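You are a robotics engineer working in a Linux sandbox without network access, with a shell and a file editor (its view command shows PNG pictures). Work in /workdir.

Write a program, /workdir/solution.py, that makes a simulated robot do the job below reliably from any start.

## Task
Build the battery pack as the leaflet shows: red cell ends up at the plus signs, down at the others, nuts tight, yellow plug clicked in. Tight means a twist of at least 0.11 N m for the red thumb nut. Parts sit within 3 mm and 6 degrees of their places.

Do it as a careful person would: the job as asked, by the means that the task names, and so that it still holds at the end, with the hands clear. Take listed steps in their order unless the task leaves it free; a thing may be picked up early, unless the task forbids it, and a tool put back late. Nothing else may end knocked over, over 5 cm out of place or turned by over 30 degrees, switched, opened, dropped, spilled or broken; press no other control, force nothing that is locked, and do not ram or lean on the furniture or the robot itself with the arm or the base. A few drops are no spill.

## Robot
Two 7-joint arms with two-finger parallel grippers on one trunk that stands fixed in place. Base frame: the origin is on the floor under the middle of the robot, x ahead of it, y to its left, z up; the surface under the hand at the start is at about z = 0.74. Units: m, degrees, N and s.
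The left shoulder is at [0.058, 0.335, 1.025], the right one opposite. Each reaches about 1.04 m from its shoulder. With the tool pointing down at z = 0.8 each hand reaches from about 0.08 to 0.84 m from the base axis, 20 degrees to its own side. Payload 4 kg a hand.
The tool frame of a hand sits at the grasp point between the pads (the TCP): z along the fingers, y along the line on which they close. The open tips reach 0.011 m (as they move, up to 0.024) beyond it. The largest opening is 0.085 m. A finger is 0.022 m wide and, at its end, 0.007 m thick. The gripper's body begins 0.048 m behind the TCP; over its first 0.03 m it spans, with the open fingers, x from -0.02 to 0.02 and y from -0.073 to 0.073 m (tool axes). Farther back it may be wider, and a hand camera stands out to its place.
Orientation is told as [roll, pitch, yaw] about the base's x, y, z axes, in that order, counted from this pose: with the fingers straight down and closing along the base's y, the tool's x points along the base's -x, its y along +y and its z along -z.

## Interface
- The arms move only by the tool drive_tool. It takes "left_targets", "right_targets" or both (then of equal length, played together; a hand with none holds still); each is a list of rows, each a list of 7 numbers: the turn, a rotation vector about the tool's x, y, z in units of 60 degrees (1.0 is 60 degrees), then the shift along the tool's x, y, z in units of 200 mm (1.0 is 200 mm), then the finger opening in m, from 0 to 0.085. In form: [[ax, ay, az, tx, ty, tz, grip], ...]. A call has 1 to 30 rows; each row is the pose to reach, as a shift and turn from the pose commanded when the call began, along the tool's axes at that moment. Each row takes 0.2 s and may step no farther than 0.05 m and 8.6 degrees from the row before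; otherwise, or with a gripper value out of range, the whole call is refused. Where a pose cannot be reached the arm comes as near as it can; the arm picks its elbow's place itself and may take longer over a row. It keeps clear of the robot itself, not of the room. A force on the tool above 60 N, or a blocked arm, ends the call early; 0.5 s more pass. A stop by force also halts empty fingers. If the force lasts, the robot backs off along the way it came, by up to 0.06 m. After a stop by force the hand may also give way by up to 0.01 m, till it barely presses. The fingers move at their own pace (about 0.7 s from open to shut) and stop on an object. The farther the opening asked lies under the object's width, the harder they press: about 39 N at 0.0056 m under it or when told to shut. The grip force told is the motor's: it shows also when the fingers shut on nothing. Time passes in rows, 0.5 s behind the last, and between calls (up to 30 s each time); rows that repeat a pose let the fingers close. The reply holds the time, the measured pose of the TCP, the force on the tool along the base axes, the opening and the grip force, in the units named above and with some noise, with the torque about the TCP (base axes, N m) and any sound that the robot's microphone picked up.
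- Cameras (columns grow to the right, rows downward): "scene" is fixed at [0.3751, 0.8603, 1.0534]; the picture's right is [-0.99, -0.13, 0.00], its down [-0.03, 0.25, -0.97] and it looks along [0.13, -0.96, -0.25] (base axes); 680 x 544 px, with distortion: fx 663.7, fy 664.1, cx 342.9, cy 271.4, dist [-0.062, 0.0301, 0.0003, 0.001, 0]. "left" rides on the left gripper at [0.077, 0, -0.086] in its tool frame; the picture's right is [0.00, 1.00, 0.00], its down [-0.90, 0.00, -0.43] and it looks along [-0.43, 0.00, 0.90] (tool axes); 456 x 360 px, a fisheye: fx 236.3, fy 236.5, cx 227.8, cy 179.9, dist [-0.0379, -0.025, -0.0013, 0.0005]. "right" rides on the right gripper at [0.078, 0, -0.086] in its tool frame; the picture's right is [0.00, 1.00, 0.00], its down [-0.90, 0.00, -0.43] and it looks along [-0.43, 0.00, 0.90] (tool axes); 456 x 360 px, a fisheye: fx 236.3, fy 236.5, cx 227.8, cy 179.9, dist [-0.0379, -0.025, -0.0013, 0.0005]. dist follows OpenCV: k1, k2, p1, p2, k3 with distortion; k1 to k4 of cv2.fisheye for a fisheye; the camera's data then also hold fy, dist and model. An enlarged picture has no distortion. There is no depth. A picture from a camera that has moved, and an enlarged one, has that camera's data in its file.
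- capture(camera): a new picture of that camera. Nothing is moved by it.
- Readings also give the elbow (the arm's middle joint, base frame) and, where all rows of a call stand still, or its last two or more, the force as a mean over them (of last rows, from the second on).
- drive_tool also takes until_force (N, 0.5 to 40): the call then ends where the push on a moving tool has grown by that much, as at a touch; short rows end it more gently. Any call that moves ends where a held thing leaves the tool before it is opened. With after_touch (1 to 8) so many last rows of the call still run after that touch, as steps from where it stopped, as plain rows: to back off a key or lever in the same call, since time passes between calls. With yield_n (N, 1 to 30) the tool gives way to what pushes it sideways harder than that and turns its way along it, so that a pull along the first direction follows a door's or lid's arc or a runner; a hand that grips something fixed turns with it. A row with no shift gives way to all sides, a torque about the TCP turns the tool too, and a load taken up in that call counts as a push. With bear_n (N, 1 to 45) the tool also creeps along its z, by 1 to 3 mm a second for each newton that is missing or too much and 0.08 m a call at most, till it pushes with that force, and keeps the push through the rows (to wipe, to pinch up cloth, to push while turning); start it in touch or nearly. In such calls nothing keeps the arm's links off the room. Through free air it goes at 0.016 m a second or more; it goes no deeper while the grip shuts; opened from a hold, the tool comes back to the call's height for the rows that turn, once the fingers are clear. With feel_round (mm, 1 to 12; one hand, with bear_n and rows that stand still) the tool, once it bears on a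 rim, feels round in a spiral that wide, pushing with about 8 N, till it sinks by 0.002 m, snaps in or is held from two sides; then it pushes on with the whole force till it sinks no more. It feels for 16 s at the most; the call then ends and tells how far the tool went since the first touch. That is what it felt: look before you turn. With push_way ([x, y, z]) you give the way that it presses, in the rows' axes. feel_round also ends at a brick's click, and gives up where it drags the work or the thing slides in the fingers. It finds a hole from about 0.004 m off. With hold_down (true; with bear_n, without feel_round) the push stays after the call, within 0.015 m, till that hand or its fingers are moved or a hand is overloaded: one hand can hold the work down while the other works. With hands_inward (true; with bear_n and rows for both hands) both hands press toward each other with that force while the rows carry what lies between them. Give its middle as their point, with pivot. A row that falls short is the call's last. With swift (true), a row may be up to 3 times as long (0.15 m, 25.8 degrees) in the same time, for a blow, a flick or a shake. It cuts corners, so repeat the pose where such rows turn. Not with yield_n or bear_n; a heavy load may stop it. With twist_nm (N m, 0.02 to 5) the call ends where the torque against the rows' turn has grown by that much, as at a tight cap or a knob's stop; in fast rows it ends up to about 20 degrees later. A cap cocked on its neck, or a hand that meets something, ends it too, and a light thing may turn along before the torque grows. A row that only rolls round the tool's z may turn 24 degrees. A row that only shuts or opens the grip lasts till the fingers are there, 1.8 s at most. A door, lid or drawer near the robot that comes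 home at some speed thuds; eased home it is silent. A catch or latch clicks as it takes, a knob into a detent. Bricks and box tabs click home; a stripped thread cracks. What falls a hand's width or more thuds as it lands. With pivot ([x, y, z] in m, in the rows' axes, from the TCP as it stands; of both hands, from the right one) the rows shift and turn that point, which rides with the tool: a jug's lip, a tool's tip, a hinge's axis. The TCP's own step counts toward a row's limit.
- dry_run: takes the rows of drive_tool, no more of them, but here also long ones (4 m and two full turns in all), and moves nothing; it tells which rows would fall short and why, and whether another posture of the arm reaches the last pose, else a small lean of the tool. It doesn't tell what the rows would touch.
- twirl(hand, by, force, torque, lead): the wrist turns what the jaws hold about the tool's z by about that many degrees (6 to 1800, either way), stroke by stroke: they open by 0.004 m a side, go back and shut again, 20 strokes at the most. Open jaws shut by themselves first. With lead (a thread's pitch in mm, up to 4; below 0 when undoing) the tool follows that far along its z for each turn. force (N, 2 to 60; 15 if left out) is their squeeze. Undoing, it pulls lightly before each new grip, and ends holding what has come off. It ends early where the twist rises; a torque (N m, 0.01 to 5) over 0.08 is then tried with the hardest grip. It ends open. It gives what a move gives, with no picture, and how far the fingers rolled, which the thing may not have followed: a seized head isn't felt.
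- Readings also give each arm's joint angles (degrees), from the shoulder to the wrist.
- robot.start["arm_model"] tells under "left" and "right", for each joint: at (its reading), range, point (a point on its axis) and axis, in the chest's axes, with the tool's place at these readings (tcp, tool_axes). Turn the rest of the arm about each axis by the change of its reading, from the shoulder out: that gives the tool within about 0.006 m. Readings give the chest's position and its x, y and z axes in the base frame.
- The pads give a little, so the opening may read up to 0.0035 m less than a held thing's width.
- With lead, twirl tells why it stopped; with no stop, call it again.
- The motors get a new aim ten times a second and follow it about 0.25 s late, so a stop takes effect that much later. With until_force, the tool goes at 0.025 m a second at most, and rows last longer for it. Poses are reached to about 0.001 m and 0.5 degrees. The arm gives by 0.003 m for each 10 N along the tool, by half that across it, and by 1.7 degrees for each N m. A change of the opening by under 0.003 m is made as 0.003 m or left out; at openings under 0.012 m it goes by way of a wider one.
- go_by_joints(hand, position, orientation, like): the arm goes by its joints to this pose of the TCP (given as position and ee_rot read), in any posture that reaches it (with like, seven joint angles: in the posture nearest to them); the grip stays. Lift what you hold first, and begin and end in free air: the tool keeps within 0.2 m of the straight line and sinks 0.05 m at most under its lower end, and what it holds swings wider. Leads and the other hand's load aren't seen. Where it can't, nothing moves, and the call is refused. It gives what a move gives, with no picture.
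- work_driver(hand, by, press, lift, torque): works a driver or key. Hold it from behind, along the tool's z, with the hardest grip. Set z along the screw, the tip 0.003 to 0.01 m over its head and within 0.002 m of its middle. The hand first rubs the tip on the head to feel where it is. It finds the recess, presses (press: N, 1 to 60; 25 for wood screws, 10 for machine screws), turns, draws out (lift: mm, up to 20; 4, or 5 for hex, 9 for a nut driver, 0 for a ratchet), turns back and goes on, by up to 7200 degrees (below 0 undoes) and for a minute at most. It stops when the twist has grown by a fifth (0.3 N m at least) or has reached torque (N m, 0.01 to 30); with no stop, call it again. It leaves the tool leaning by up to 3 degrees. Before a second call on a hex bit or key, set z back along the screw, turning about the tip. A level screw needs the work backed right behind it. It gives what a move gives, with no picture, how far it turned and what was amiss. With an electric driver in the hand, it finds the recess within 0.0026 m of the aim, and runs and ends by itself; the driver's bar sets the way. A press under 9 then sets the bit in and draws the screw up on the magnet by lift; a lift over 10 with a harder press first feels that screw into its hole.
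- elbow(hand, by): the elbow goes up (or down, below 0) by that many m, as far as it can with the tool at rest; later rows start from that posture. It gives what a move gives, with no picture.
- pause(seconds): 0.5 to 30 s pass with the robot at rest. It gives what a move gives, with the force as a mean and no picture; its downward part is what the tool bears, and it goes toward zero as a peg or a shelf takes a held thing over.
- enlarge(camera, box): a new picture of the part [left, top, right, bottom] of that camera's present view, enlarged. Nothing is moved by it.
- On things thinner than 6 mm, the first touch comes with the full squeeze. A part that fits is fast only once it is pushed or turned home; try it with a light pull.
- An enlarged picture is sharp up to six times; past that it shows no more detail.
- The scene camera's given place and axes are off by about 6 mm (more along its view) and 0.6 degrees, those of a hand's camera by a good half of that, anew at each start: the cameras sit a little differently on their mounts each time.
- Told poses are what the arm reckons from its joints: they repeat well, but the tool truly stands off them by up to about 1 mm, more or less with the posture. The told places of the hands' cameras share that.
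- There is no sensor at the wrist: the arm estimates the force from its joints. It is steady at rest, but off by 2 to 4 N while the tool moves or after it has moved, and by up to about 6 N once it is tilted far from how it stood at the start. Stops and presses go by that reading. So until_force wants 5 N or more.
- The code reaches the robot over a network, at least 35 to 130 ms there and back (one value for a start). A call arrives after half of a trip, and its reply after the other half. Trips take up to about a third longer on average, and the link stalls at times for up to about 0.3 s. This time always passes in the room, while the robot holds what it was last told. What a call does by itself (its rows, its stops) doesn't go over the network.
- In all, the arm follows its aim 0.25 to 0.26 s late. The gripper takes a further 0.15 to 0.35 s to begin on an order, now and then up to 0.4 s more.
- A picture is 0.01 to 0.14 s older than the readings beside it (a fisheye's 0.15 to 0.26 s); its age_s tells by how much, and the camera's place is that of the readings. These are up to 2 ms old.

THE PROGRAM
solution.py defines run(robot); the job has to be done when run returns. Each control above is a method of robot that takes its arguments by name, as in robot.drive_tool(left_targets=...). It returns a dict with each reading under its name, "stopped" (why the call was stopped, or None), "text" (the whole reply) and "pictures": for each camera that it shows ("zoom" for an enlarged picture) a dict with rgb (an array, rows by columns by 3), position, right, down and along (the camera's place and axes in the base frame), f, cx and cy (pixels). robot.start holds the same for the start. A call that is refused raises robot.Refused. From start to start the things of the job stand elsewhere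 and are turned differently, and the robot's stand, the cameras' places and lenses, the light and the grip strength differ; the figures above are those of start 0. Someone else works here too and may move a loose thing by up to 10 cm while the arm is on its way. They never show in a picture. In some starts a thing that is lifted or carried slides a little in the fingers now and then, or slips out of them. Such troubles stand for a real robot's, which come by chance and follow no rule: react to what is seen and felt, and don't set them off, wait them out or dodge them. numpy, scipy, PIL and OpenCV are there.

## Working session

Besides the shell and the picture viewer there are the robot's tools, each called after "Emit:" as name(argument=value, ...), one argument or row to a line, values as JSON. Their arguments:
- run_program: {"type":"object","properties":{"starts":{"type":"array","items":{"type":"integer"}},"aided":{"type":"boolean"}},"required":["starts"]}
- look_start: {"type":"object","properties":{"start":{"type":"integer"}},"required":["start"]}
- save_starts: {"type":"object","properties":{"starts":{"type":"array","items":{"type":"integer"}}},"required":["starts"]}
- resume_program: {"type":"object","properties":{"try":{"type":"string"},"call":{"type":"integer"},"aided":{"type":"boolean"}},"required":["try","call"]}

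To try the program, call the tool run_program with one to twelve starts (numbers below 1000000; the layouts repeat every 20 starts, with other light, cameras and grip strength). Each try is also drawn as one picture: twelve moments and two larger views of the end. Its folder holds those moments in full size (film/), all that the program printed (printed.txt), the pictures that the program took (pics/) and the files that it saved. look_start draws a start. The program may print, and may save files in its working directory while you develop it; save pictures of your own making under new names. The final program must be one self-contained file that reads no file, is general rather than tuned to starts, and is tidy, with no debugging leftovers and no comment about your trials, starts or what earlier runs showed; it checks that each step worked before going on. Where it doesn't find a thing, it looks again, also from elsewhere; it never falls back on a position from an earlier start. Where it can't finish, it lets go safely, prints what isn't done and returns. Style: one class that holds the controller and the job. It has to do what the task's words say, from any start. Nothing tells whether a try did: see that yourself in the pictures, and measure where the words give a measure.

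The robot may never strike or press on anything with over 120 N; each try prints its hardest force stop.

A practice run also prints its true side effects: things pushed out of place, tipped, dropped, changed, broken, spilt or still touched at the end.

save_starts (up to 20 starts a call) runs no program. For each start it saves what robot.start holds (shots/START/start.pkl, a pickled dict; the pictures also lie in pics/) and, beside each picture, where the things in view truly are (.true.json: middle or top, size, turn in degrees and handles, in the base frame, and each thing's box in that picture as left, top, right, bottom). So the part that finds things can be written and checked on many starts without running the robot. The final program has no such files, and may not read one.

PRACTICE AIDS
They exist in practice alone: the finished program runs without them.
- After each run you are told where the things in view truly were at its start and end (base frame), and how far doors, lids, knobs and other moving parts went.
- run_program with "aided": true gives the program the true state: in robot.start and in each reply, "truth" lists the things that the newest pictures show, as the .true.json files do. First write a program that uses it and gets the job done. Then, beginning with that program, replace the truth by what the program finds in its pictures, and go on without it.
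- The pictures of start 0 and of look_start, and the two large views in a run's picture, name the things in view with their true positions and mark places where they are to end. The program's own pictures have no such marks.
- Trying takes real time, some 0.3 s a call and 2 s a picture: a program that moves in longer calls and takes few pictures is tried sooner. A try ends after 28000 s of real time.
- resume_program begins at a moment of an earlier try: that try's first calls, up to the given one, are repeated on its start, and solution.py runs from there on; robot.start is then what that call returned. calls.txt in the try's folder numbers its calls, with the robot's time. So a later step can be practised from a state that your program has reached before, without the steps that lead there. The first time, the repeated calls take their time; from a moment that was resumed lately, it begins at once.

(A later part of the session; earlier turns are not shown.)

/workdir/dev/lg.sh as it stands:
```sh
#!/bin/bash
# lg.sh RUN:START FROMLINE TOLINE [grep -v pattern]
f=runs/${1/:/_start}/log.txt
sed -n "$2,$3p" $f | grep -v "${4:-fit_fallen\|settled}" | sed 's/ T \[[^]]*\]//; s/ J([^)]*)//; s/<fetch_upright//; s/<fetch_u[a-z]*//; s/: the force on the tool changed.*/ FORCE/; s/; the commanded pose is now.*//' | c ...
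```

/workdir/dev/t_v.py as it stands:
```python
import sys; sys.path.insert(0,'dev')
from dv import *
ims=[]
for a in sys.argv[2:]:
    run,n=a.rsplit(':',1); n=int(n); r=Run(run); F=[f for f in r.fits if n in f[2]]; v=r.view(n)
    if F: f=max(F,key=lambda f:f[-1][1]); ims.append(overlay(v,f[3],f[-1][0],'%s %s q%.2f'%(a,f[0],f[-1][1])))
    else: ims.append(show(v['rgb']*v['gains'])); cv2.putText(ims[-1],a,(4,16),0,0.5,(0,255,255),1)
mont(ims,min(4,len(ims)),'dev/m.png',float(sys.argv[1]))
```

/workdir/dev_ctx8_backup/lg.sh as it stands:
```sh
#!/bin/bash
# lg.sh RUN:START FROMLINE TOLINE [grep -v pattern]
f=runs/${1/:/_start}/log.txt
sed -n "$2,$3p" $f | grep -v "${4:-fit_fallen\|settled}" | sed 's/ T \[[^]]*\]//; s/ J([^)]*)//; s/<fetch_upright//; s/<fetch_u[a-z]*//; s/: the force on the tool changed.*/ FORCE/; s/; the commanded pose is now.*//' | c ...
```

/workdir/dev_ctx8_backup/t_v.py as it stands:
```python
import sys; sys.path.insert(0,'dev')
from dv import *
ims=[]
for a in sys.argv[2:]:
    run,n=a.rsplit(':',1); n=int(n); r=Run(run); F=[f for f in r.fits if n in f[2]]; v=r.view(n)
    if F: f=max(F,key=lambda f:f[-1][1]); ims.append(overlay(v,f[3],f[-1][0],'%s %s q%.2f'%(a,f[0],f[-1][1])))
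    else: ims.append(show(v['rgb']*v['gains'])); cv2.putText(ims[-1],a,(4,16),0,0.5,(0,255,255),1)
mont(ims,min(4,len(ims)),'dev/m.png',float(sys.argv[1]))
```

Emit:
run_program(
  starts=[801,803,804,806,807,808,809,812,813,814,815,818],
)

```text
start 801: the program ran to its end; ended at 1370 s after 584 calls; force stops 0; side effects: none; picture: runs/021_start801/film.png
truly, at the start (base frame, m): green cell middle [0.368, 0.306, 0.759], turned -100.0 degrees; green cell middle [0.36, 0.264, 0.759], turned -100.0 degrees; green cell middle [0.353, 0.223, 0.759], turned -100.0 degrees; green cell middle [0.346, 0.181, 0.759], turned -100.0 degrees; green cell middle [0.339, 0.14, 0.759], turned -100.0 degrees; green cell middle [0.331, 0.099, 0.759], turned -100.0 degrees; grey cell frame middle [0.312, -0.19, 0.747], turned -106.0 degrees; copper link middle [0.536, -0.166, 0.748], turned 136.0 degrees; copper link middle [0.579, -0.387, 0.748], turned -96.0 degrees; copper link middle [0.497, -0.413, 0.748], turned 79.0 degrees; blue pack cover middle [0.47, -0.273, 0.747], turned 166.0 degrees; red thumb nut middle [0.506, 0.365, 0.746], turned -36.0 degrees; red thumb nut middle [0.476, 0.285, 0.746], turned -147.0 degrees; yellow arming plug middle [0.463, 0.166, 0.746], turned -8.0 degrees; plug rest middle [0.497, 0.209, 0.746], turned -95.0 degrees; cell board middle [0.35, 0.202, 0.745], turned -100.0 degrees
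truly, at the end (base frame, m): green cell middle [0.466, -0.065, 0.771], turned -5.0 degrees; green cell middle [0.471, -0.013, 0.771], turned -5.0 degrees; green cell middle [0.475, 0.039, 0.771], turned -5.0 degrees; green cell middle [0.468, -0.039, 0.771], turned 175.0 degrees; green cell middle [0.472, 0.013, 0.771], turned 174.0 degrees; green cell middle [0.476, 0.065, 0.771], turned 176.0 degrees; grey cell frame middle [0.472, 0.001, 0.791], turned -94.0 degrees; blue pack cover middle [0.472, 0.0, 0.805], turned -95.0 degrees; red thumb nut middle [0.464, -0.091, 0.818], turned 162.0 degrees; red thumb nut middle [0.479, 0.092, 0.818], turned -147.0 degrees; yellow arming plug middle [0.462, -0.115, 0.77], turned -94.0 degrees; folded yellow club t-shirt middle [0.385, 0.674, 0.771], turned -93.0 degrees; cell board middle [0.35, 0.202, 0.745], turned -100.0 degrees; folded yellow club t-shirt middle [0.389, 0.678, 0.75], turned -96.0 degrees; plug rest middle [0.497, 0.209, 0.746], turned -95.0 degrees; red coil spring middle [0.362, -0.744, 0.769], turned -95.0 degrees
Trouble: the right camera couldn't be calibrated.
Trouble: the link is no longer where it was.
The pack is built.

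start 803: the program ran to its end; ended at 1515 s after 692 calls; force stops 0; side effects: none; picture: runs/021_start803/film.png
truly, at the start (base frame, m): green cell middle [0.414, 0.267, 0.759], turned -88.0 degrees; green cell middle [0.415, 0.225, 0.759], turned -88.0 degrees; green cell middle [0.416, 0.183, 0.759], turned -88.0 degrees; green cell middle [0.417, 0.141, 0.759], turned -88.0 degrees; green cell middle [0.419, 0.099, 0.759], turned -88.0 degrees; green cell middle [0.42, 0.057, 0.759], turned -88.0 degrees; grey cell frame middle [0.314, -0.425, 0.747], turned -94.0 degrees; copper link middle [0.479, -0.299, 0.748], turned 16.0 degrees; copper link middle [0.392, -0.23, 0.748], turned -27.0 degrees; copper link middle [0.522, -0.419, 0.748], turned -140.0 degrees; blue pack cover middle [0.42, -0.475, 0.747], turned 98.0 degrees; red thumb nut middle [0.586, 0.236, 0.746], turned -117.0 degrees; red thumb nut middle [0.497, 0.2, 0.746], turned 170.0 degrees; yellow arming plug middle [0.62, 0.18, 0.746], turned 163.0 degrees; cell board middle [0.417, 0.162, 0.745], turned -88.0 degrees; plug rest middle [0.528, 0.115, 0.746], turned -94.0 degrees
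truly, at the end (base frame, m): green cell middle [0.499, -0.158, 0.771], turned -2.0 degrees; green cell middle [0.503, -0.106, 0.771], turned -3.0 degrees; green cell middle [0.507, -0.054, 0.771], turned -3.0 degrees; green cell middle [0.502, -0.132, 0.771], turned -172.0 degrees; green cell middle [0.505, -0.08, 0.771], turned -166.0 degrees; green cell middle [0.508, -0.029, 0.771], turned 176.0 degrees; grey cell frame middle [0.504, -0.094, 0.791], turned -94.0 degrees; blue pack cover middle [0.504, -0.093, 0.805], turned -94.0 degrees; red thumb nut middle [0.498, -0.185, 0.818], turned 162.0 degrees; red thumb nut middle [0.51, -0.001, 0.818], turned 140.0 degrees; yellow arming plug middle [0.496, -0.209, 0.77], turned -94.0 degrees; folded yellow club t-shirt middle [0.412, 0.58, 0.771], turned -93.0 degrees; folded yellow club t-shirt middle [0.415, 0.584, 0.75], turned -95.0 degrees; cell board middle [0.417, 0.162, 0.745], turned -88.0 degrees; cell holder middle [0.503, -0.105, 0.784], turned -94.0 degrees; plug rest middle [0.528, 0.115, 0.746], turned -94.0 degrees
Trouble: the cell slipped out of the left hand.
Trouble: the cell slipped out of the left hand.
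Trouble: the link slipped out of the right hand.
Trouble: the nut slipped out of the left hand.
Trouble: the plug slipped out of the right hand.
The pack is built.

start 804: the program ran to its end; ended at 1681 s after 688 calls; force stops 0; side effects: none; picture: runs/021_start804/film.png
truly, at the start (base frame, m): green cell middle [0.364, 0.281, 0.759], turned -97.0 degrees; green cell middle [0.359, 0.239, 0.759], turned -97.0 degrees; green cell middle [0.354, 0.198, 0.759], turned -97.0 degrees; green cell middle [0.349, 0.156, 0.759], turned -97.0 degrees; green cell middle [0.344, 0.114, 0.759], turned -97.0 degrees; green cell middle [0.339, 0.072, 0.759], turned -97.0 degrees; grey cell frame middle [0.306, -0.235, 0.747], turned -86.0 degrees; copper link middle [0.555, 0.13, 0.748], turned 165.0 degrees; copper link middle [0.335, -0.069, 0.748], turned -124.0 degrees; copper link middle [0.489, -0.258, 0.748], turned -21.0 degrees; blue pack cover middle [0.395, -0.313, 0.747], turned -86.0 degrees; red thumb nut middle [0.525, 0.44, 0.746], turned -20.0 degrees; red thumb nut middle [0.487, 0.283, 0.746], turned -123.0 degrees; yellow arming plug middle [0.44, 0.243, 0.746], turned 72.0 degrees; leaflet middle [0.678, -0.098, 0.873], turned -96.0 degrees; cell holder middle [0.451, -0.033, 0.784], turned -96.0 degrees
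truly, at the end (base frame, m): green cell middle [0.451, -0.034, 0.771], turned -4.0 degrees; green cell middle [0.457, 0.018, 0.771], turned -6.0 degrees; green cell middle [0.449, -0.06, 0.771], turned 171.0 degrees; green cell middle [0.454, -0.008, 0.771], turned 168.0 degrees; green cell middle [0.446, -0.086, 0.771], turned -5.0 degrees; grey cell frame middle [0.452, -0.021, 0.791], turned -96.0 degrees; blue pack cover middle [0.452, -0.02, 0.805], turned -96.0 degrees; red thumb nut middle [0.443, -0.112, 0.818], turned -41.0 degrees; red thumb nut middle [0.462, 0.071, 0.818], turned -119.0 degrees; yellow arming plug middle [0.441, -0.136, 0.77], turned -95.0 degrees; folded yellow club t-shirt middle [0.385, 0.655, 0.771], turned -95.0 degrees; folded yellow club t-shirt middle [0.388, 0.659, 0.75], turned -97.0 degrees; cell board middle [0.351, 0.177, 0.745], turned -97.0 degrees; plug rest middle [0.484, 0.187, 0.746], turned -96.0 degrees; damper middle [0.23, -0.765, 0.8], turned -96.0 degrees; damper middle [0.166, -0.758, 0.8], turned -96.0 degrees
Trouble: the plug slipped out of the right hand.
Trouble: the plug slipped out of the left hand.
Trouble: the left hand missed the plug.
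Trouble: the left hand missed the plug.
Trouble: the left hand missed the plug.
Trouble: the right hand missed the plug.
The pack is built.

start 806: the program ran to its end; ended at 1077 s after 636 calls; force stops 0; side effects: none; picture: runs/021_start806/film.png
truly, at the start (base frame, m): green cell middle [0.397, 0.406, 0.759], turned -75.0 degrees; green cell middle [0.408, 0.365, 0.759], turned -75.0 degrees; green cell middle [0.42, 0.325, 0.759], turned -75.0 degrees; green cell middle [0.431, 0.284, 0.759], turned -75.0 degrees; green cell middle [0.442, 0.244, 0.759], turned -75.0 degrees; green cell middle [0.453, 0.203, 0.759], turned -75.0 degrees; grey cell frame middle [0.502, -0.113, 0.747], turned 119.0 degrees; copper link middle [0.801, -0.197, 0.748], turned 37.0 degrees; copper link middle [0.674, -0.064, 0.748], turned -74.0 degrees; copper link middle [0.693, -0.264, 0.748], turned 100.0 degrees; blue pack cover middle [0.576, -0.322, 0.747], turned 114.0 degrees; red thumb nut middle [0.537, 0.501, 0.746], turned 23.0 degrees; red thumb nut middle [0.626, 0.267, 0.746], turned -8.0 degrees; yellow arming plug middle [0.624, 0.316, 0.746], turned -36.0 degrees; cell board middle [0.425, 0.304, 0.745], turned -75.0 degrees; plug rest middle [0.569, 0.271, 0.746], turned -84.0 degrees
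truly, at the end (base frame, m): 
Trouble: the frame slipped out of the right hand.
Trouble: the cover slipped out of the right hand.
Trouble: the cover is no longer where it was.
Trouble: the cover is no longer where it was.
Trouble: the cover is no longer where it was.
Trouble: the cover is no longer where it was.
Trouble: the cover is no longer where it was.
Trouble: the cover is no longer where it was.
Trouble: the cover is no longer where it was.
Trouble: the cover is no longer where it was.
Trouble: the cover is no longer where it was.
Not fitted: cover, nut, nut, plug.

start 807: the program ran to its end; ended at 1302 s after 533 calls; force stops 0; side effects: none; picture: runs/021_start807/film.png
truly, at the start (base frame, m): green cell middle [0.45, 0.366, 0.759], turned -98.0 degrees; green cell middle [0.445, 0.324, 0.759], turned -98.0 degrees; green cell middle [0.439, 0.283, 0.759], turned -98.0 degrees; green cell middle [0.433, 0.241, 0.759], turned -98.0 degrees; green cell middle [0.427, 0.2, 0.759], turned -98.0 degrees; green cell middle [0.422, 0.158, 0.759], turned -98.0 degrees; grey cell frame middle [0.464, -0.315, 0.747], turned 97.0 degrees; copper link middle [0.463, -0.093, 0.748], turned -112.0 degrees; copper link middle [0.654, 0.067, 0.748], turned -37.0 degrees; copper link middle [0.545, -0.286, 0.748], turned -4.0 degrees; blue pack cover middle [0.652, -0.27, 0.747], turned -110.0 degrees; red thumb nut middle [0.622, 0.397, 0.746], turned 54.0 degrees; red thumb nut middle [0.59, 0.308, 0.746], turned 143.0 degrees; yellow arming plug middle [0.611, 0.157, 0.746], turned -41.0 degrees; cell holder middle [0.579, -0.021, 0.784], turned -84.0 degrees; cell board middle [0.436, 0.262, 0.745], turned -98.0 degrees
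truly, at the end (base frame, m): green cell middle [0.585, -0.074, 0.771], turned 6.0 degrees; green cell middle [0.58, -0.023, 0.771], turned 7.0 degrees; green cell middle [0.574, 0.029, 0.771], turned 7.0 degrees; green cell middle [0.583, -0.049, 0.771], turned -172.0 degrees; green cell middle [0.577, 0.003, 0.771], turned -174.0 degrees; green cell middle [0.571, 0.055, 0.771], turned -173.0 degrees; grey cell frame middle [0.578, -0.009, 0.791], turned 96.0 degrees; blue pack cover middle [0.578, -0.009, 0.805], turned -84.0 degrees; red thumb nut middle [0.588, -0.101, 0.818], turned 70.0 degrees; red thumb nut middle [0.568, 0.082, 0.818], turned 164.0 degrees; yellow arming plug middle [0.591, -0.125, 0.77], turned -83.0 degrees; folded yellow club t-shirt middle [0.368, 0.637, 0.771], turned -82.0 degrees; cell board middle [0.436, 0.262, 0.745], turned -98.0 degrees; folded yellow club t-shirt middle [0.37, 0.642, 0.75], turned -85.0 degrees; plug rest middle [0.565, 0.201, 0.746], turned -84.0 degrees; damper middle [0.455, -0.79, 0.8], turned -84.0 degrees
The pack is built.

start 808: the program ran to its end; ended at 1246 s after 535 calls; force stops 0; side effects: none; picture: runs/021_start808/film.png
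truly, at the start (base frame, m): green cell middle [0.448, 0.28, 0.759], turned -101.0 degrees; green cell middle [0.44, 0.239, 0.759], turned -101.0 degrees; green cell middle [0.431, 0.198, 0.759], turned -101.0 degrees; green cell middle [0.423, 0.156, 0.759], turned -101.0 degrees; green cell middle [0.415, 0.115, 0.759], turned -101.0 degrees; green cell middle [0.407, 0.074, 0.759], turned -101.0 degrees; grey cell frame middle [0.424, -0.113, 0.747], turned -105.0 degrees; copper link middle [0.429, -0.272, 0.748], turned 4.0 degrees; copper link middle [0.606, -0.396, 0.748], turned 53.0 degrees; copper link middle [0.628, -0.083, 0.748], turned 22.0 degrees; blue pack cover middle [0.423, -0.433, 0.747], turned -130.0 degrees; red thumb nut middle [0.668, 0.279, 0.746], turned 16.0 degrees; red thumb nut middle [0.535, 0.2, 0.746], turned -68.0 degrees; yellow arming plug middle [0.515, 0.14, 0.746], turned 114.0 degrees; cell board middle [0.427, 0.177, 0.745], turned -101.0 degrees; cell holder middle [0.543, -0.086, 0.784], turned -94.0 degrees
truly, at the end (base frame, m): green cell middle [0.54, -0.14, 0.771], turned -4.0 degrees; green cell middle [0.543, -0.088, 0.771], turned -3.0 degrees; green cell middle [0.547, -0.036, 0.771], turned -3.0 degrees; green cell middle [0.542, -0.114, 0.771], turned 175.0 degrees; green cell middle [0.545, -0.062, 0.771], turned 175.0 degrees; green cell middle [0.548, -0.01, 0.771], turned 177.0 degrees; grey cell frame middle [0.544, -0.074, 0.791], turned -94.0 degrees; blue pack cover middle [0.544, -0.074, 0.805], turned -94.0 degrees; red thumb nut middle [0.538, -0.166, 0.818], turned -15.0 degrees; red thumb nut middle [0.55, 0.017, 0.818], turned -23.0 degrees; yellow arming plug middle [0.536, -0.19,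 0.77], turned -94.0 degrees; folded yellow club t-shirt middle [0.451, 0.599, 0.771], turned -93.0 degrees; folded yellow club t-shirt middle [0.454, 0.602, 0.75], turned -95.0 degrees; cell board middle [0.428, 0.177, 0.745], turned -101.0 degrees; plug rest middle [0.568, 0.134, 0.746], turned -94.0 degrees
The pack is built.

start 809: the program ran to its end; ended at 1413 s after 570 calls; force stops 0; side effects: none; picture: runs/021_start809/film.png
truly, at the start (base frame, m): green cell middle [0.616, 0.32, 0.759], turned -94.0 degrees; green cell middle [0.614, 0.278, 0.759], turned -94.0 degrees; green cell middle [0.611, 0.236, 0.759], turned -94.0 degrees; green cell middle [0.608, 0.194, 0.759], turned -94.0 degrees; green cell middle [0.606, 0.152, 0.759], turned -94.0 degrees; green cell middle [0.603, 0.111, 0.759], turned -94.0 degrees; grey cell frame middle [0.529, -0.321, 0.747], turned -97.0 degrees; copper link middle [0.754, -0.235, 0.748], turned -133.0 degrees; copper link middle [0.548, -0.179, 0.748], turned 67.0 degrees; copper link middle [0.739, -0.325, 0.748], turned -139.0 degrees; blue pack cover middle [0.662, -0.302, 0.747], turned -102.0 degrees; red thumb nut middle [0.824, 0.341, 0.746], turned 122.0 degrees; red thumb nut middle [0.71, 0.244, 0.746], turned 119.0 degrees; yellow arming plug middle [0.803, 0.136, 0.746], turned -37.0 degrees; cell board middle [0.61, 0.215, 0.745], turned -94.0 degrees; cell holder middle [0.713, -0.046, 0.784], turned -97.0 degrees
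truly, at the end (base frame, m): green cell middle [0.707, -0.098, 0.771], turned -6.0 degrees; green cell middle [0.713, -0.046, 0.771], turned -7.0 degrees; green cell middle [0.72, 0.005, 0.771], turned -6.0 degrees; green cell middle [0.71, -0.072, 0.771], turned 173.0 degrees; green cell middle [0.716, -0.02, 0.771], turned 173.0 degrees; green cell middle [0.723, 0.031, 0.771], turned 173.0 degrees; grey cell frame middle [0.715, -0.033, 0.791], turned -97.0 degrees; blue pack cover middle [0.715, -0.033, 0.805], turned -97.0 degrees; red thumb nut middle [0.704, -0.125, 0.818], turned -127.0 degrees; red thumb nut middle [0.726, 0.058, 0.818], turned 112.0 degrees; yellow arming plug middle [0.701, -0.149, 0.77], turned -97.0 degrees; cell board middle [0.61, 0.215, 0.745], turned -94.0 degrees; folded yellow club t-shirt middle [0.658, 0.643, 0.771], turned -96.0 degrees; damper middle [0.48, -0.774, 0.8], turned -97.0 degrees; folded yellow club t-shirt middle [0.661, 0.647, 0.75], turned -98.0 degrees
Trouble: the right hand missed the link.
The pack is built.

start 812: the program ran to its end; ended at 1390 s after 572 calls; force stops 0; side effects: none; picture: runs/021_start812/film.png
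truly, at the start (base frame, m): green cell middle [0.533, 0.295, 0.759], turned -85.0 degrees; green cell middle [0.536, 0.253, 0.759], turned -85.0 degrees; green cell middle [0.54, 0.212, 0.759], turned -85.0 degrees; green cell middle [0.544, 0.17, 0.759], turned -85.0 degrees; green cell middle [0.548, 0.128, 0.759], turned -85.0 degrees; green cell middle [0.552, 0.086, 0.759], turned -85.0 degrees; grey cell frame middle [0.597, -0.304, 0.747], turned 100.0 degrees; copper link middle [0.781, -0.265, 0.748], turned 142.0 degrees; copper link middle [0.746, 0.025, 0.748], turned 29.0 degrees; copper link middle [0.708, -0.326, 0.748], turned 73.0 degrees; blue pack cover middle [0.832, -0.456, 0.747], turned -159.0 degrees; red thumb nut middle [0.692, 0.259, 0.746], turned 65.0 degrees; red thumb nut middle [0.609, 0.262, 0.746], turned -63.0 degrees; yellow arming plug middle [0.74, 0.139, 0.746], turned 137.0 degrees; cell board middle [0.542, 0.191, 0.745], turned -85.0 degrees; plug rest middle [0.67, 0.177, 0.746], turned -85.0 degrees
truly, at the end (base frame, m): green cell middle [0.686, -0.098, 0.771], turned 6.0 degrees; green cell middle [0.682, -0.047, 0.771], turned 7.0 degrees; green cell middle [0.677, 0.005, 0.771], turned 6.0 degrees; green cell middle [0.684, -0.072, 0.771], turned -175.0 degrees; green cell middle [0.679, -0.021, 0.771], turned -176.0 degrees; green cell middle [0.674, 0.031, 0.771], turned -174.0 degrees; grey cell frame middle [0.68, -0.033, 0.791], turned 95.0 degrees; blue pack cover middle [0.68, -0.033, 0.805], turned -85.0 degrees; red thumb nut middle [0.672, 0.058, 0.818], turned 77.0 degrees; red thumb nut middle [0.689, -0.125, 0.818], turned 103.0 degrees; yellow arming plug middle [0.691, -0.149, 0.77], turned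 -84.0 degrees; folded yellow club t-shirt middle [0.48, 0.616, 0.771], turned -83.0 degrees; folded yellow club t-shirt middle [0.483, 0.62, 0.75], turned -86.0 degrees; cell board middle [0.542, 0.191, 0.745], turned -85.0 degrees
Trouble: the right hand missed the link.
The pack is built.

start 813: the program ran to its end; ended at 1272 s after 538 calls; force stops 0; side effects: none; picture: runs/021_start813/film.png
truly, at the start (base frame, m): green cell middle [0.394, 0.327, 0.759], turned -99.0 degrees; green cell middle [0.388, 0.286, 0.759], turned -99.0 degrees; green cell middle [0.381, 0.245, 0.759], turned -99.0 degrees; green cell middle [0.375, 0.203, 0.759], turned -99.0 degrees; green cell middle [0.368, 0.162, 0.759], turned -99.0 degrees; green cell middle [0.362, 0.12, 0.759], turned -99.0 degrees; grey cell frame middle [0.372, -0.238, 0.747], turned -92.0 degrees; copper link middle [0.355, -0.419, 0.748], turned -104.0 degrees; copper link middle [0.679, -0.395, 0.748], turned 121.0 degrees; copper link middle [0.599, -0.37, 0.748], turned -4.0 degrees; blue pack cover middle [0.434, -0.335, 0.747], turned -88.0 degrees; red thumb nut middle [0.486, 0.253, 0.746], turned 38.0 degrees; red thumb nut middle [0.552, 0.206, 0.746], turned -61.0 degrees; yellow arming plug middle [0.577, 0.122, 0.746], turned -59.0 degrees; cell holder middle [0.49, -0.069, 0.784], turned -92.0 degrees; leaflet middle [0.724, -0.063, 0.873], turned -92.0 degrees
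truly, at the end (base frame, m): green cell middle [0.489, -0.122, 0.771], turned 0.0 degrees; green cell middle [0.49, -0.07, 0.771], turned 0.0 degrees; green cell middle [0.491, -0.018, 0.771], turned 0.0 degrees; green cell middle [0.489, -0.096, 0.771], turned 178.0 degrees; green cell middle [0.491, -0.044, 0.771], turned 179.0 degrees; green cell middle [0.492, 0.008, 0.771], turned -180.0 degrees; grey cell frame middle [0.49, -0.057, 0.791], turned -91.0 degrees; blue pack cover middle [0.491, -0.056, 0.805], turned -92.0 degrees; red thumb nut middle [0.488, -0.149, 0.818], turned 58.0 degrees; red thumb nut middle [0.493, 0.035, 0.818], turned -141.0 degrees; yellow arming plug middle [0.487, -0.173, 0.77], turned -91.0 degrees; folded yellow club t-shirt middle [0.37, 0.612, 0.771], turned -90.0 degrees; folded yellow club t-shirt middle [0.373, 0.616, 0.75], turned -93.0 degrees; cell board middle [0.378, 0.224, 0.745], turned -99.0 degrees; plug rest middle [0.506, 0.153, 0.746], turned -92.0 degrees; red coil spring middle [0.42, -0.805, 0.769], turned -92.0 degrees
Trouble: the left hand missed the nut.
The pack is built.

start 814: the program ran to its end; ended at 1492 s after 636 calls; force stops 0; side effects: none; picture: runs/021_start814/film.png
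truly, at the start (base frame, m): green cell middle [0.562, 0.259, 0.759], turned -92.0 degrees; green cell middle [0.561, 0.217, 0.759], turned -92.0 degrees; green cell middle [0.559, 0.175, 0.759], turned -92.0 degrees; green cell middle [0.557, 0.133, 0.759], turned -92.0 degrees; green cell middle [0.556, 0.091, 0.759], turned -92.0 degrees; green cell middle [0.554, 0.049, 0.759], turned -92.0 degrees; grey cell frame middle [0.458, -0.303, 0.747], turned -92.0 degrees; copper link middle [0.492, -0.064, 0.748], turned 24.0 degrees; copper link middle [0.726, -0.178, 0.748], turned 51.0 degrees; copper link middle [0.53, -0.249, 0.748], turned 61.0 degrees; blue pack cover middle [0.679, -0.337, 0.747], turned 69.0 degrees; red thumb nut middle [0.751, 0.271, 0.746], turned 71.0 degrees; red thumb nut middle [0.757, 0.176, 0.746], turned 61.0 degrees; yellow arming plug middle [0.741, 0.096, 0.746], turned -60.0 degrees; cell board middle [0.558, 0.154, 0.745], turned -92.0 degrees; plug rest middle [0.674, 0.128, 0.746], turned -96.0 degrees
truly, at the end (base frame, m): green cell middle [0.635, -0.145, 0.771], turned -5.0 degrees; green cell middle [0.646, -0.041, 0.771], turned 9.0 degrees; green cell middle [0.638, -0.119, 0.771], turned 174.0 degrees; green cell middle [0.649, -0.015, 0.771], turned 170.0 degrees; grey cell frame middle [0.642, -0.08, 0.791], turned -96.0 degrees; blue pack cover middle [0.642, -0.08, 0.805], turned 84.0 degrees; red thumb nut middle [0.632, -0.171, 0.818], turned -124.0 degrees; red thumb nut middle [0.652, 0.012, 0.818], turned 54.0 degrees; yellow arming plug middle [0.63, -0.195, 0.77], turned -96.0 degrees; folded yellow club t-shirt middle [0.577, 0.596, 0.771], turned -95.0 degrees; folded yellow club t-shirt middle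 [0.58, 0.6, 0.75], turned -98.0 degrees; cell board middle [0.558, 0.154, 0.745], turned -92.0 degrees; damper middle [0.353, -0.816, 0.8], turned -96.0 degrees; damper middle [0.417, -0.823, 0.8], turned -96.0 degrees
Trouble: the cell slipped out of the left hand.
Trouble: the cell slipped out of the left hand.
Trouble: the plug slipped out of the left hand.
The pack is built.

start 815: the program ran to its end; ended at 2222 s after 1016 calls; force stops 0; side effects: none; picture: runs/021_start815/film.png
truly, at the start (base frame, m): green cell middle [0.402, 0.263, 0.759], turned -100.0 degrees; green cell middle [0.395, 0.222, 0.759], turned -100.0 degrees; green cell middle [0.388, 0.181, 0.759], turned -100.0 degrees; green cell middle [0.381, 0.139, 0.759], turned -100.0 degrees; green cell middle [0.374, 0.098, 0.759], turned -100.0 degrees; green cell middle [0.367, 0.056, 0.759], turned -100.0 degrees; grey cell frame middle [0.365, -0.09, 0.747], turned -67.0 degrees; copper link middle [0.568, -0.133, 0.748], turned -111.0 degrees; copper link middle [0.618, -0.408, 0.748], turned 6.0 degrees; copper link middle [0.404, -0.231, 0.748], turned -38.0 degrees; blue pack cover middle [0.459, -0.392, 0.747], turned -99.0 degrees; red thumb nut middle [0.534, 0.282, 0.746], turned 171.0 degrees; red thumb nut middle [0.57, 0.22, 0.746], turned -120.0 degrees; yellow arming plug middle [0.583, 0.12, 0.746], turned 95.0 degrees; plug rest middle [0.518, 0.166, 0.746], turned -93.0 degrees; cell board middle [0.385, 0.16, 0.745], turned -100.0 degrees
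truly, at the end (base frame, m): green cell middle [0.494, -0.108, 0.771], turned -3.0 degrees; green cell middle [0.497, -0.056, 0.771], turned -3.0 degrees; green cell middle [0.499, -0.004, 0.771], turned -3.0 degrees; green cell middle [0.495, -0.082, 0.771], turned 176.0 degrees; green cell middle [0.501, 0.022, 0.771], turned 177.0 degrees; green cell middle [0.498, -0.03, 0.771], turned 178.0 degrees; grey cell frame middle [0.497, -0.043, 0.791], turned -93.0 degrees; blue pack cover middle [0.498, -0.043, 0.805], turned -93.0 degrees; red thumb nut middle [0.493, -0.135, 0.818], turned 132.0 degrees; red thumb nut middle [0.502, 0.049, 0.818], turned -84.0 degrees; yellow arming plug middle [0.444, -0.091, 0.749], turned 177.0 degrees; folded yellow club t-shirt middle [0.394, 0.628, 0.771], turned -92.0 degrees; folded yellow club t-shirt middle [0.397, 0.632, 0.75], turned -94.0 degrees; cell board middle [0.385, 0.16, 0.745], turned -100.0 degrees; plug rest middle [0.518, 0.166, 0.746], turned -93.0 degrees; red coil spring middle [0.409, -0.79, 0.769], turned -93.0 degrees
Trouble: the link slipped out of the right hand.
Trouble: the plug slipped out of the right hand.
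Trouble: the left hand missed the plug.
Trouble: the left hand missed the plug.
Trouble: the left hand missed the plug.
Trouble: the left hand missed the plug.
Trouble: no plug was found that can be picked up.
Trouble: the left hand met something on its way to the plug.
Trouble: the left hand met something on its way to the plug.
Trouble: the left hand met something on its way to the plug.
Trouble: the plug slipped out of the left hand.
Not fitted: plug.

start 818: the program ran to its end; ended at 1316 s after 553 calls; force stops 0; side effects: none; picture: runs/021_start818/film.png
truly, at the start (base frame, m): green cell middle [0.46, 0.268, 0.759], turned -100.0 degrees; green cell middle [0.453, 0.226, 0.759], turned -100.0 degrees; green cell middle [0.446, 0.185, 0.759], turned -100.0 degrees; green cell middle [0.438, 0.144, 0.759], turned -100.0 degrees; green cell middle [0.431, 0.102, 0.759], turned -100.0 degrees; green cell middle [0.424, 0.061, 0.759], turned -100.0 degrees; grey cell frame middle [0.379, -0.211, 0.747], turned -78.0 degrees; copper link middle [0.635, -0.408, 0.748], turned 45.0 degrees; copper link middle [0.393, -0.074, 0.748], turned -14.0 degrees; copper link middle [0.646, -0.283, 0.748], turned 92.0 degrees; blue pack cover middle [0.486, -0.283, 0.747], turned 86.0 degrees; red thumb nut middle [0.553, 0.426, 0.746], turned 17.0 degrees; red thumb nut middle [0.703, 0.231, 0.746], turned 9.0 degrees; yellow arming plug middle [0.616, 0.165, 0.746], turned -137.0 degrees; plug rest middle [0.553, 0.194, 0.746], turned -96.0 degrees; cell board middle [0.442, 0.164, 0.745], turned -100.0 degrees
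truly, at the end (base frame, m): green cell middle [0.522, -0.028, 0.771], turned -4.0 degrees; green cell middle [0.527, 0.024, 0.771], turned -4.0 degrees; green cell middle [0.519, -0.054, 0.771], turned 174.0 degrees; green cell middle [0.525, -0.002, 0.771], turned 176.0 degrees; green cell middle [0.529, 0.05, 0.771], turned 174.0 degrees; green cell middle [0.517, -0.08, 0.771], turned -5.0 degrees; grey cell frame middle [0.523, -0.015, 0.791], turned -95.0 degrees; blue pack cover middle [0.524, -0.015, 0.805], turned 84.0 degrees; red thumb nut middle [0.514, -0.106, 0.818], turned -142.0 degrees; red thumb nut middle [0.532, 0.077, 0.818], turned -60.0 degrees; yellow arming plug middle [0.512, -0.13, 0.77], turned -96.0 degrees; folded yellow club t-shirt middle [0.45, 0.661, 0.771], turned -94.0 degrees; folded yellow club t-shirt middle [0.454, 0.665, 0.75], turned -97.0 degrees; cell board middle [0.442, 0.164, 0.745], turned -100.0 degrees; plug rest middle [0.553, 0.194, 0.746], turned -96.0 degrees; red coil spring middle [0.4, -0.756, 0.769], turned -96.0 degrees
Trouble: the nut slipped out of the left hand.
The pack is built.
```

```bash
cd /workdir && export OMP_NUM_THREADS=1; grep CAL runs/021_start801/log.txt; for s in 809 812 813; do n=$(grep -n "missed" runs/021_start$s/log.txt | head -1 | cut -d: -f1); dev/lg.sh 021:$s $((n-10)) $((n+14)) | grep "PICK \|fit pick\|take_hold" | cut -c1-150; echo; done; n=$(grep -n "cover slipped" runs/021_start806/log.txt | head -1 | cut -d: -f1); dev/lg.sh 021:806 $((n-4)) $((n+45)) | cut -c1-150 | head -16
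```

```text
CAL right [1.58 -0.10 9.52 | 0.3 -0.1 0.2] holder [471.14 0.69 740.92 | -0.0 -0.0 -94.6] [1.07 1.08 1.16]
CAL right [2.73 -0.53 10.24 | 0.2 -0.3 0.0] holder [470.99 0.60 739.94 | -0.0 -0.0 -94.7] [0.95 0.97 1.04]
CAL left [-4.15 -3.39 -5.98 | -0.1 -0.1 0.3] holder [470.67 0.17 739.67 | -0.0 -0.0 -94.5] [0.88 0.9  1.  ]
PICK link [754.41 -235.00 739.86 | 0.0 0.0 47.2] right cost 27.8 [-5.20 0.00 33.90 | -37.4 0.0 176.1]
   fit pick link [324] x1 q 1.00 [754.63 -234.51 740.74 | 2.2 -3.9 47.3] d [0.51 0.17 0.88 | 0.4 -4.4 0.2]
328 t628 set_fingers<take_hold<close_on<pic r 1 [ 751.3 -238.4  774.1] [-0.4, 23.9, -133.0] F [0.3, 1.4, 1.5] o0.0 
329 t630 set_fingers<take_hold<close_on<pic r 1 [ 751.3 -238.4  774.1] [-0.4, 23.9, -133.0] F [0.2, 1.4, 1.5] o22.0 
330 t631 take_hold<close_on<pick<fetch r 2 [ 740.  -250.8  811.3] [-0.2, 24.1, -132.5] F [-0.8, 2.4, -0.3] o22.0 
PICK link [801.57 -182.44 740.20 | 0.0 0.0 46.5] right cost 27.9 [-11.48 0.00 33.60 | -25.1 0.0 178.2]
   fit pick link [337] x1 q 0.99 [802.15 -182.20 741.00 | 0.4 -1.6 46.5] d [0.58 -0.26 0.80 | -0.3 -1.6 0.0]
341 t654 set_fingers<take_hold<close_on<pic r 1 [ 794.4 -190.5  774.2] [0.0, 15.9, -133.4] F [-0.7, 0.4, 2.6] o12.2 

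PICK link [708.48 -326.49 740.13 | 0.0 0.0 72.7] right cost 13.6 [0.00 0.00 31.50 | 0.0 0.0 180.0]
   fit pick link [358] x1 q 0.96 [708.38 -326.16 740.30 | 0.3 -0.1 72.8] d [0.29 0.19 0.17 | 0.2 -0.3 0.0]
362 t653 set_fingers<take_hold<close_on<pic r 1 [ 708.6 -326.2  771.6] [0.0, -0.2, -107.6] F [1.8, -1.0, 2.8] o0.0 
363 t654 set_fingers<take_hold<close_on<pic r 1 [ 708.5 -326.2  771.6] [0.0, -0.2, -107.6] F [1.6, -1.0, 2.8] o22.0 
364 t655 take_hold<close_on<pick<fetch r 2 [ 708.7 -325.5  812.4] [0.1, -0.1, -107.6] F [0.8, 1.4, 1.5] o22.0 
PICK link [722.17 -254.02 739.71 | 0.0 0.0 71.2] right cost 14.1 [-5.00 0.00 31.50 | 0.0 0.0 180.0]
   fit pick link [371] x1 q 0.95 [721.95 -253.54 739.93 | 0.7 0.1 71.4] d [0.38 0.37 0.22 | 0.6 -0.3 0.2]
375 t673 set_fingers<take_hold<close_on<pic r 1 [ 720.  -257.8  771.2] [-0.1, 0.0, -108.5] F [2.1, 0.5, 0.6] o12.0 

PICK nut [552.42 207.32 739.90 | 0.0 0.0 74.4] left cost 0.0 [0.00 0.00 27.50 | 0.0 0.0 0.0]
   fit pick nut [438] x1 q 0.89 [552.16 205.90 739.90 | 0.2 0.2 71.6] d [-1.45 -0.13 -0.01 | 0.3 -0.0 -2.8]
442 t743 set_fingers<take_hold<close_on<pic l 1 [551.9 205.8 767.3] [0.2, 0.0, 71.7] F [-0.4, -0.1, 1.0] o0.0 
443 t744 set_fingers<take_hold<close_on<pic l 1 [551.9 205.8 767.3] [0.2, 0.0, 71.7] F [-0.4, -0.1, 0.9] o26.0 
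444 t745 take_hold<close_on<pick<fetch l 2 [552.2 205.5 807.7] [0.0, 0.0, 71.7] F [-1.8, -0.5, 0.4] o26.0 
PICK nut [628.75 220.62 739.48 | 0.0 0.0 134.1] left cost 0.0 [0.00 0.00 27.50 | 0.0 0.0 30.0]
   fit pick nut [451] x1 q 0.91 [629.70 219.37 740.20 | 0.0 -0.1 133.8] d [-1.55 0.19 0.73 | -0.0 -0.1 -0.3]
455 t762 set_fingers<take_hold<close_on<pic l 1 [629.6 219.5 767.6] [0.0, 0.0, 163.5] F [-2.5, 0.4, 0.7] o15.7 

   fit measure_held cover [446, 447] x1 q 0.98 [476.63 50.23 836.18 | -0.1 -0.1 -83.4] d [-0.28 -0.39 -0.46 | 0.1 -0.1 0.1]
   held [-0.28 -0.39 -27.42 | 0.1 -0.1 0.1]
448 t747 line_up r 5 [540.5  56.7 863.3] [-0.2, 0.2, -83.6] F [0.1, -0.6, -1.0] o24.4 ['heard: thud', 'stopped in row 5 (right hand): the held thing l
449 t748 line_up r 0 [540.4  56.9 863.5] [-0.1, 0.2, -83.6] F [0.1, -0.6, -0.8] o0.0 
PRINT Trouble: the cover slipped out of the right hand.
450 t749 travel<look_over_seat<retake r 6 [582.1  13.  893.9] [-0.1, -0.2, -90.0] F [0.3, -0.6, -1.6] o0.0 
453 t754 travel<look_over_seat<retake r 18 [585.7  60.8 893. ] [0.0, 0.0, 0.1] F [-0.2, 0.1, -1.5] o0.0 
   fit find_at_seat cover [451, 452, 454, 455] x7 q 0.06 [580.76 58.04 809.33 | 0.7 4.3 -82.8] d [3.34 -1.88 11.57 | -2.1 3.3 0.8]
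   seated False
456 t758 travel<locate r 18 [571.8  77.4 905.5] [-0.1, -0.1, -89.8] F [0.7, -1.2, -1.5] o0.0 
458 t761 travel<locate r 10 [ 592.2 -106.2  906.4] [-0.1, 0.0, -90.0] F [-0.1, 0.1, -1.3] o0.0 
   fit locate feat [457, 459] x1 q 0.71 [582.09 61.58 739.76 | -0.0 -0.0 -83.6] d [-0.04 -0.17 0.00 | 0.0 -0.0 -0.0]
460 t764 travel<search<fetch r 8 [ 550.8  -48.3 1023. ] [0.0, 0.0, -90.0] F [0.3, -1.1, -0.2] o0.0 
   spot cover 461 ['[498.70 50.83 739.76 | -0.0 0.0 94.1]']
462 t765 travel<look<examine<search<fetch r 6 [509.7  20.8 943.5] [0.2, 0.2, -69.9] F [0.4, 0.1, -0.6] o84.8 
   spot cover 463 ['[498.16 51.65 739.76 | -0.0 0.0 94.0]']
```

```bash
cd /workdir && export OMP_NUM_THREADS=1; n=$(grep -n "cover slipped" runs/021_start806/log.txt | head -1 | cut -d: -f1); dev/lg.sh 021:806 $((n+12)) $((n+50)) | cut -c1-150 | head -9; python3 dev/t_v.py 1 021:806:463 021:806:464 021:806:468 $(grep "fit pick cover" runs/021_start806/log.txt | sed -n 2p | sed 's/.*cover \[\([0-9]*\), \([0-9]*\)\].*/021:806:\1 021:806:\2/') $(for r in 708 713 717; do grep -A60 "TRUE.*frame.*tilt [29][05]" runs/020_start$r/log.txt | grep "spot frame" | head -1 | awk -v r=$r '{print "020:" r ":" $3}'; done)
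```

```text
   fit examine cover [464] x7 q 0.49 [498.16 48.69 736.05 | 3.9 1.0 94.1] d [-2.95 0.20 -3.71 | 3.1 -2.0 0.2]
466 t768 travel<look<examine<search<fetch r 6 [476.4 111.2 943.3] [0.2, 0.2, -69.9] F [0.5, -0.4, -0.9] o84.8 
469 t776 travel<free_spot<relay<fetch r 13 [529.2  52.8 983.6] [0.1, 0.0, -0.1] F [-1.0, -0.8, -2.2] o84.8 
PICK cover [499.45 50.60 753.77 | 122.3 132.1 0.0] right cost 145.9 [-73.13 0.00 -9.67 | 0.0 -125.0 -0.0]
471 t782 travel<pick<relay<fetch r 24 [505.1 -22.2 813.5] [0.0, 54.8, -85.7] F [1.0, 0.6, -0.4] o46.0 
   fit pick cover [472, 473] x7 q 0.50 [497.94 50.87 753.77 | 122.4 132.0 0.0] d [0.39 -1.48 -0.00 | 0.0 -0.0 0.1]
PRINT Trouble: the cover is no longer where it was.
474 t786 travel<search<fetch r 14 [ 541.3   41.7 1023.7] [0.1, 0.0, -90.1] F [0.5, -0.4, -0.7] o46.0 
   spot cover 475 ['[498.43 52.28 739.76 | -0.0 0.0 93.9]']
```

View /workdir/dev/m.png

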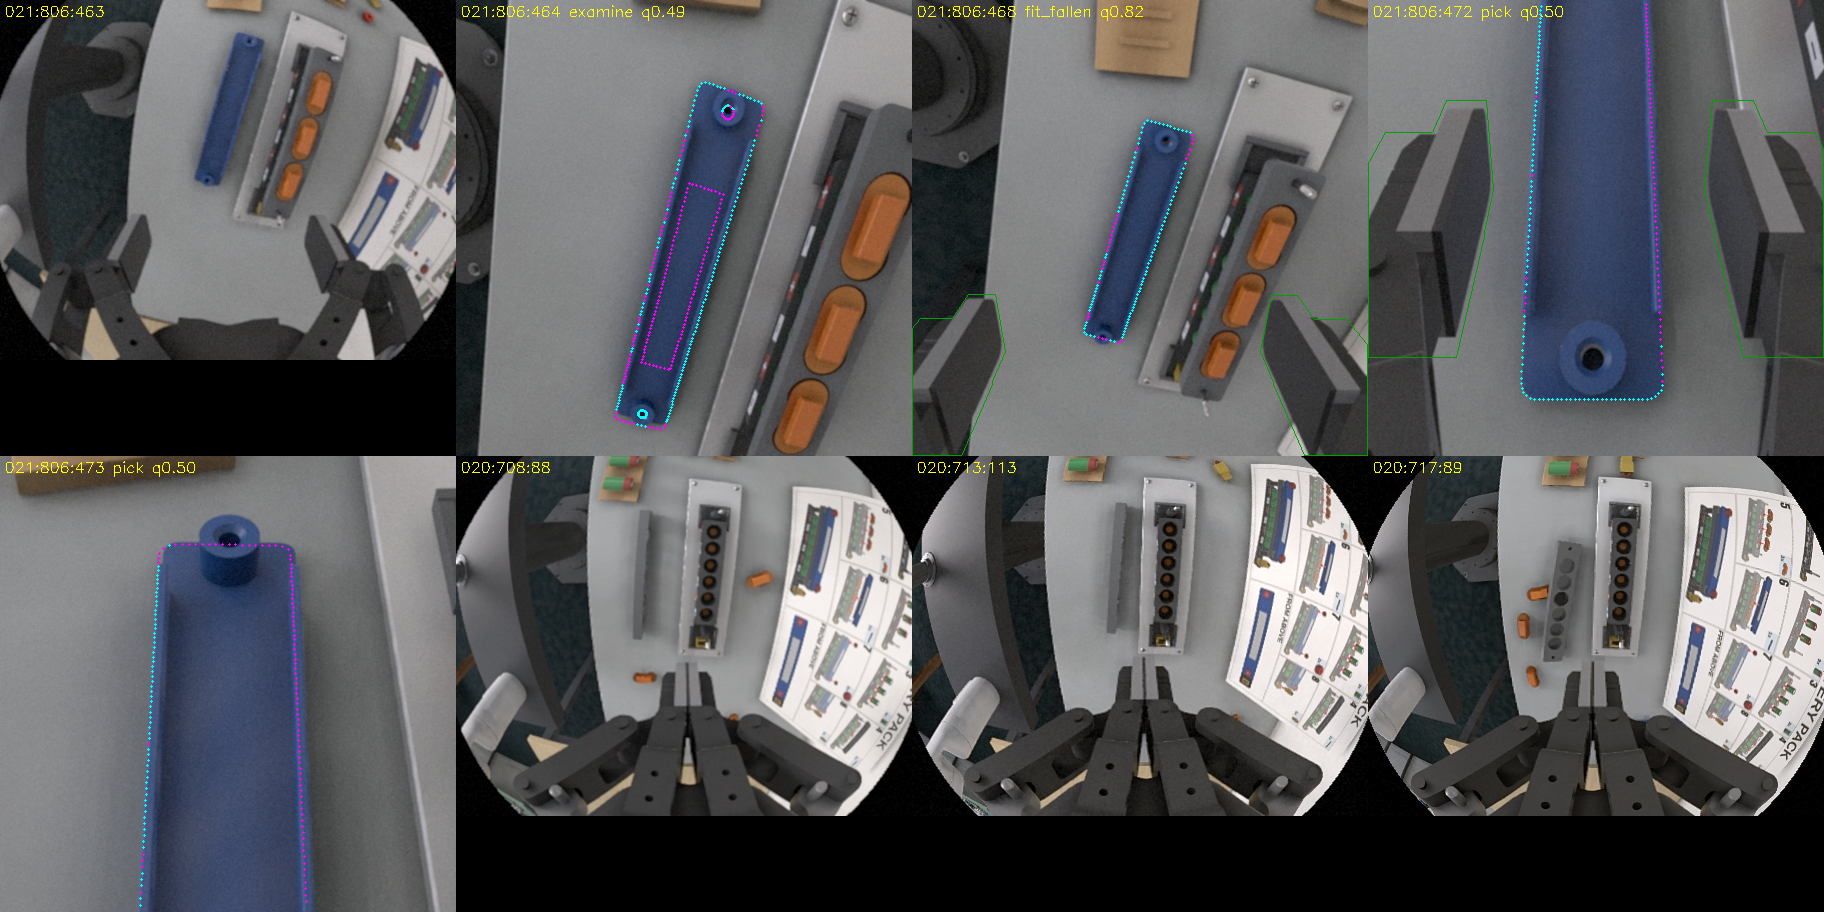

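```bash
cd /workdir && ls && ls runs | tail -15 && wc -l dev/p1_geo.py dev/p2_job.py && cat dev/lg.sh && cat dev/ed.py && cat dev/build.py
```

```text
dev
dev_ctx2_backup
dev_ctx4_backup
dev_ctx5_backup
dev_ctx6_backup
dev_ctx7_backup
dev_ctx8_backup
pics
runs
shots
solution.py
start0
020_start717
020_start718
020_start719
021_start801
021_start803
021_start804
021_start806
021_start807
021_start808
021_start809
021_start812
021_start813
021_start814
021_start815
021_start818
  674 dev/p1_geo.py
  938 dev/p2_job.py
 1612 total
#!/bin/bash
# lg.sh RUN:START FROMLINE TOLINE [grep -v pattern]
f=runs/${1/:/_start}/log.txt
sed -n "$2,$3p" $f | grep -v "${4:-fit_fallen\|settled}" | sed 's/ T \[[^]]*\]//; s/ J([^)]*)//; s/<fetch_upright//; s/<fetch_u[a-z]*//; s/: the force on the tool changed.*/ FORCE/; s/; the commanded pose is now.*//' | cut -c1-220
def edit(path,*pairs):
    s=open(path).read()
    for old,new in zip(pairs[::2],pairs[1::2]):
        assert s.count(old)==1,(s.count(old),old)
        s=s.replace(old,new)
    open(path,'w').write(s)
def swap(path,start,end,new):
    s=open(path).read(); assert s.count(start)==1,start
    a=s.index(start); b=s.index(end,a); open(path,'w').write(s[:a]+new+s[b:])
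G,J='dev/p1_geo.py','dev/p2_job.py'
"""python3 dev/build.py [final] [stop=N] [resume=RUN:CALL]"""
import sys,pickle,glob
opt=dict(a.split('=') if '=' in a else (a,1) for a in sys.argv[1:])
s=open('dev/p1_geo.py').read()+open('dev/p2_job.py').read()
if 'final' not in opt:
    res=None
    if 'resume' in opt:
        r,c=opt['resume'].split(':'); st=pickle.load(open(glob.glob(f'runs/{r}*/dev.pkl')[0],'rb'))[2]; res=(int(c),st[int(c)])
    s+=open('dev/tail.py').read()+(open('dev/exp_%s.py'%opt['exp']).read() if 'exp' in opt else '')+'\nSTOP=%r\nRESUME=%r\n'%(int(opt['stop']) if 'stop' in opt else None,res)
open('solution.py','w').write(s)
compile(s,'solution.py','exec')
```

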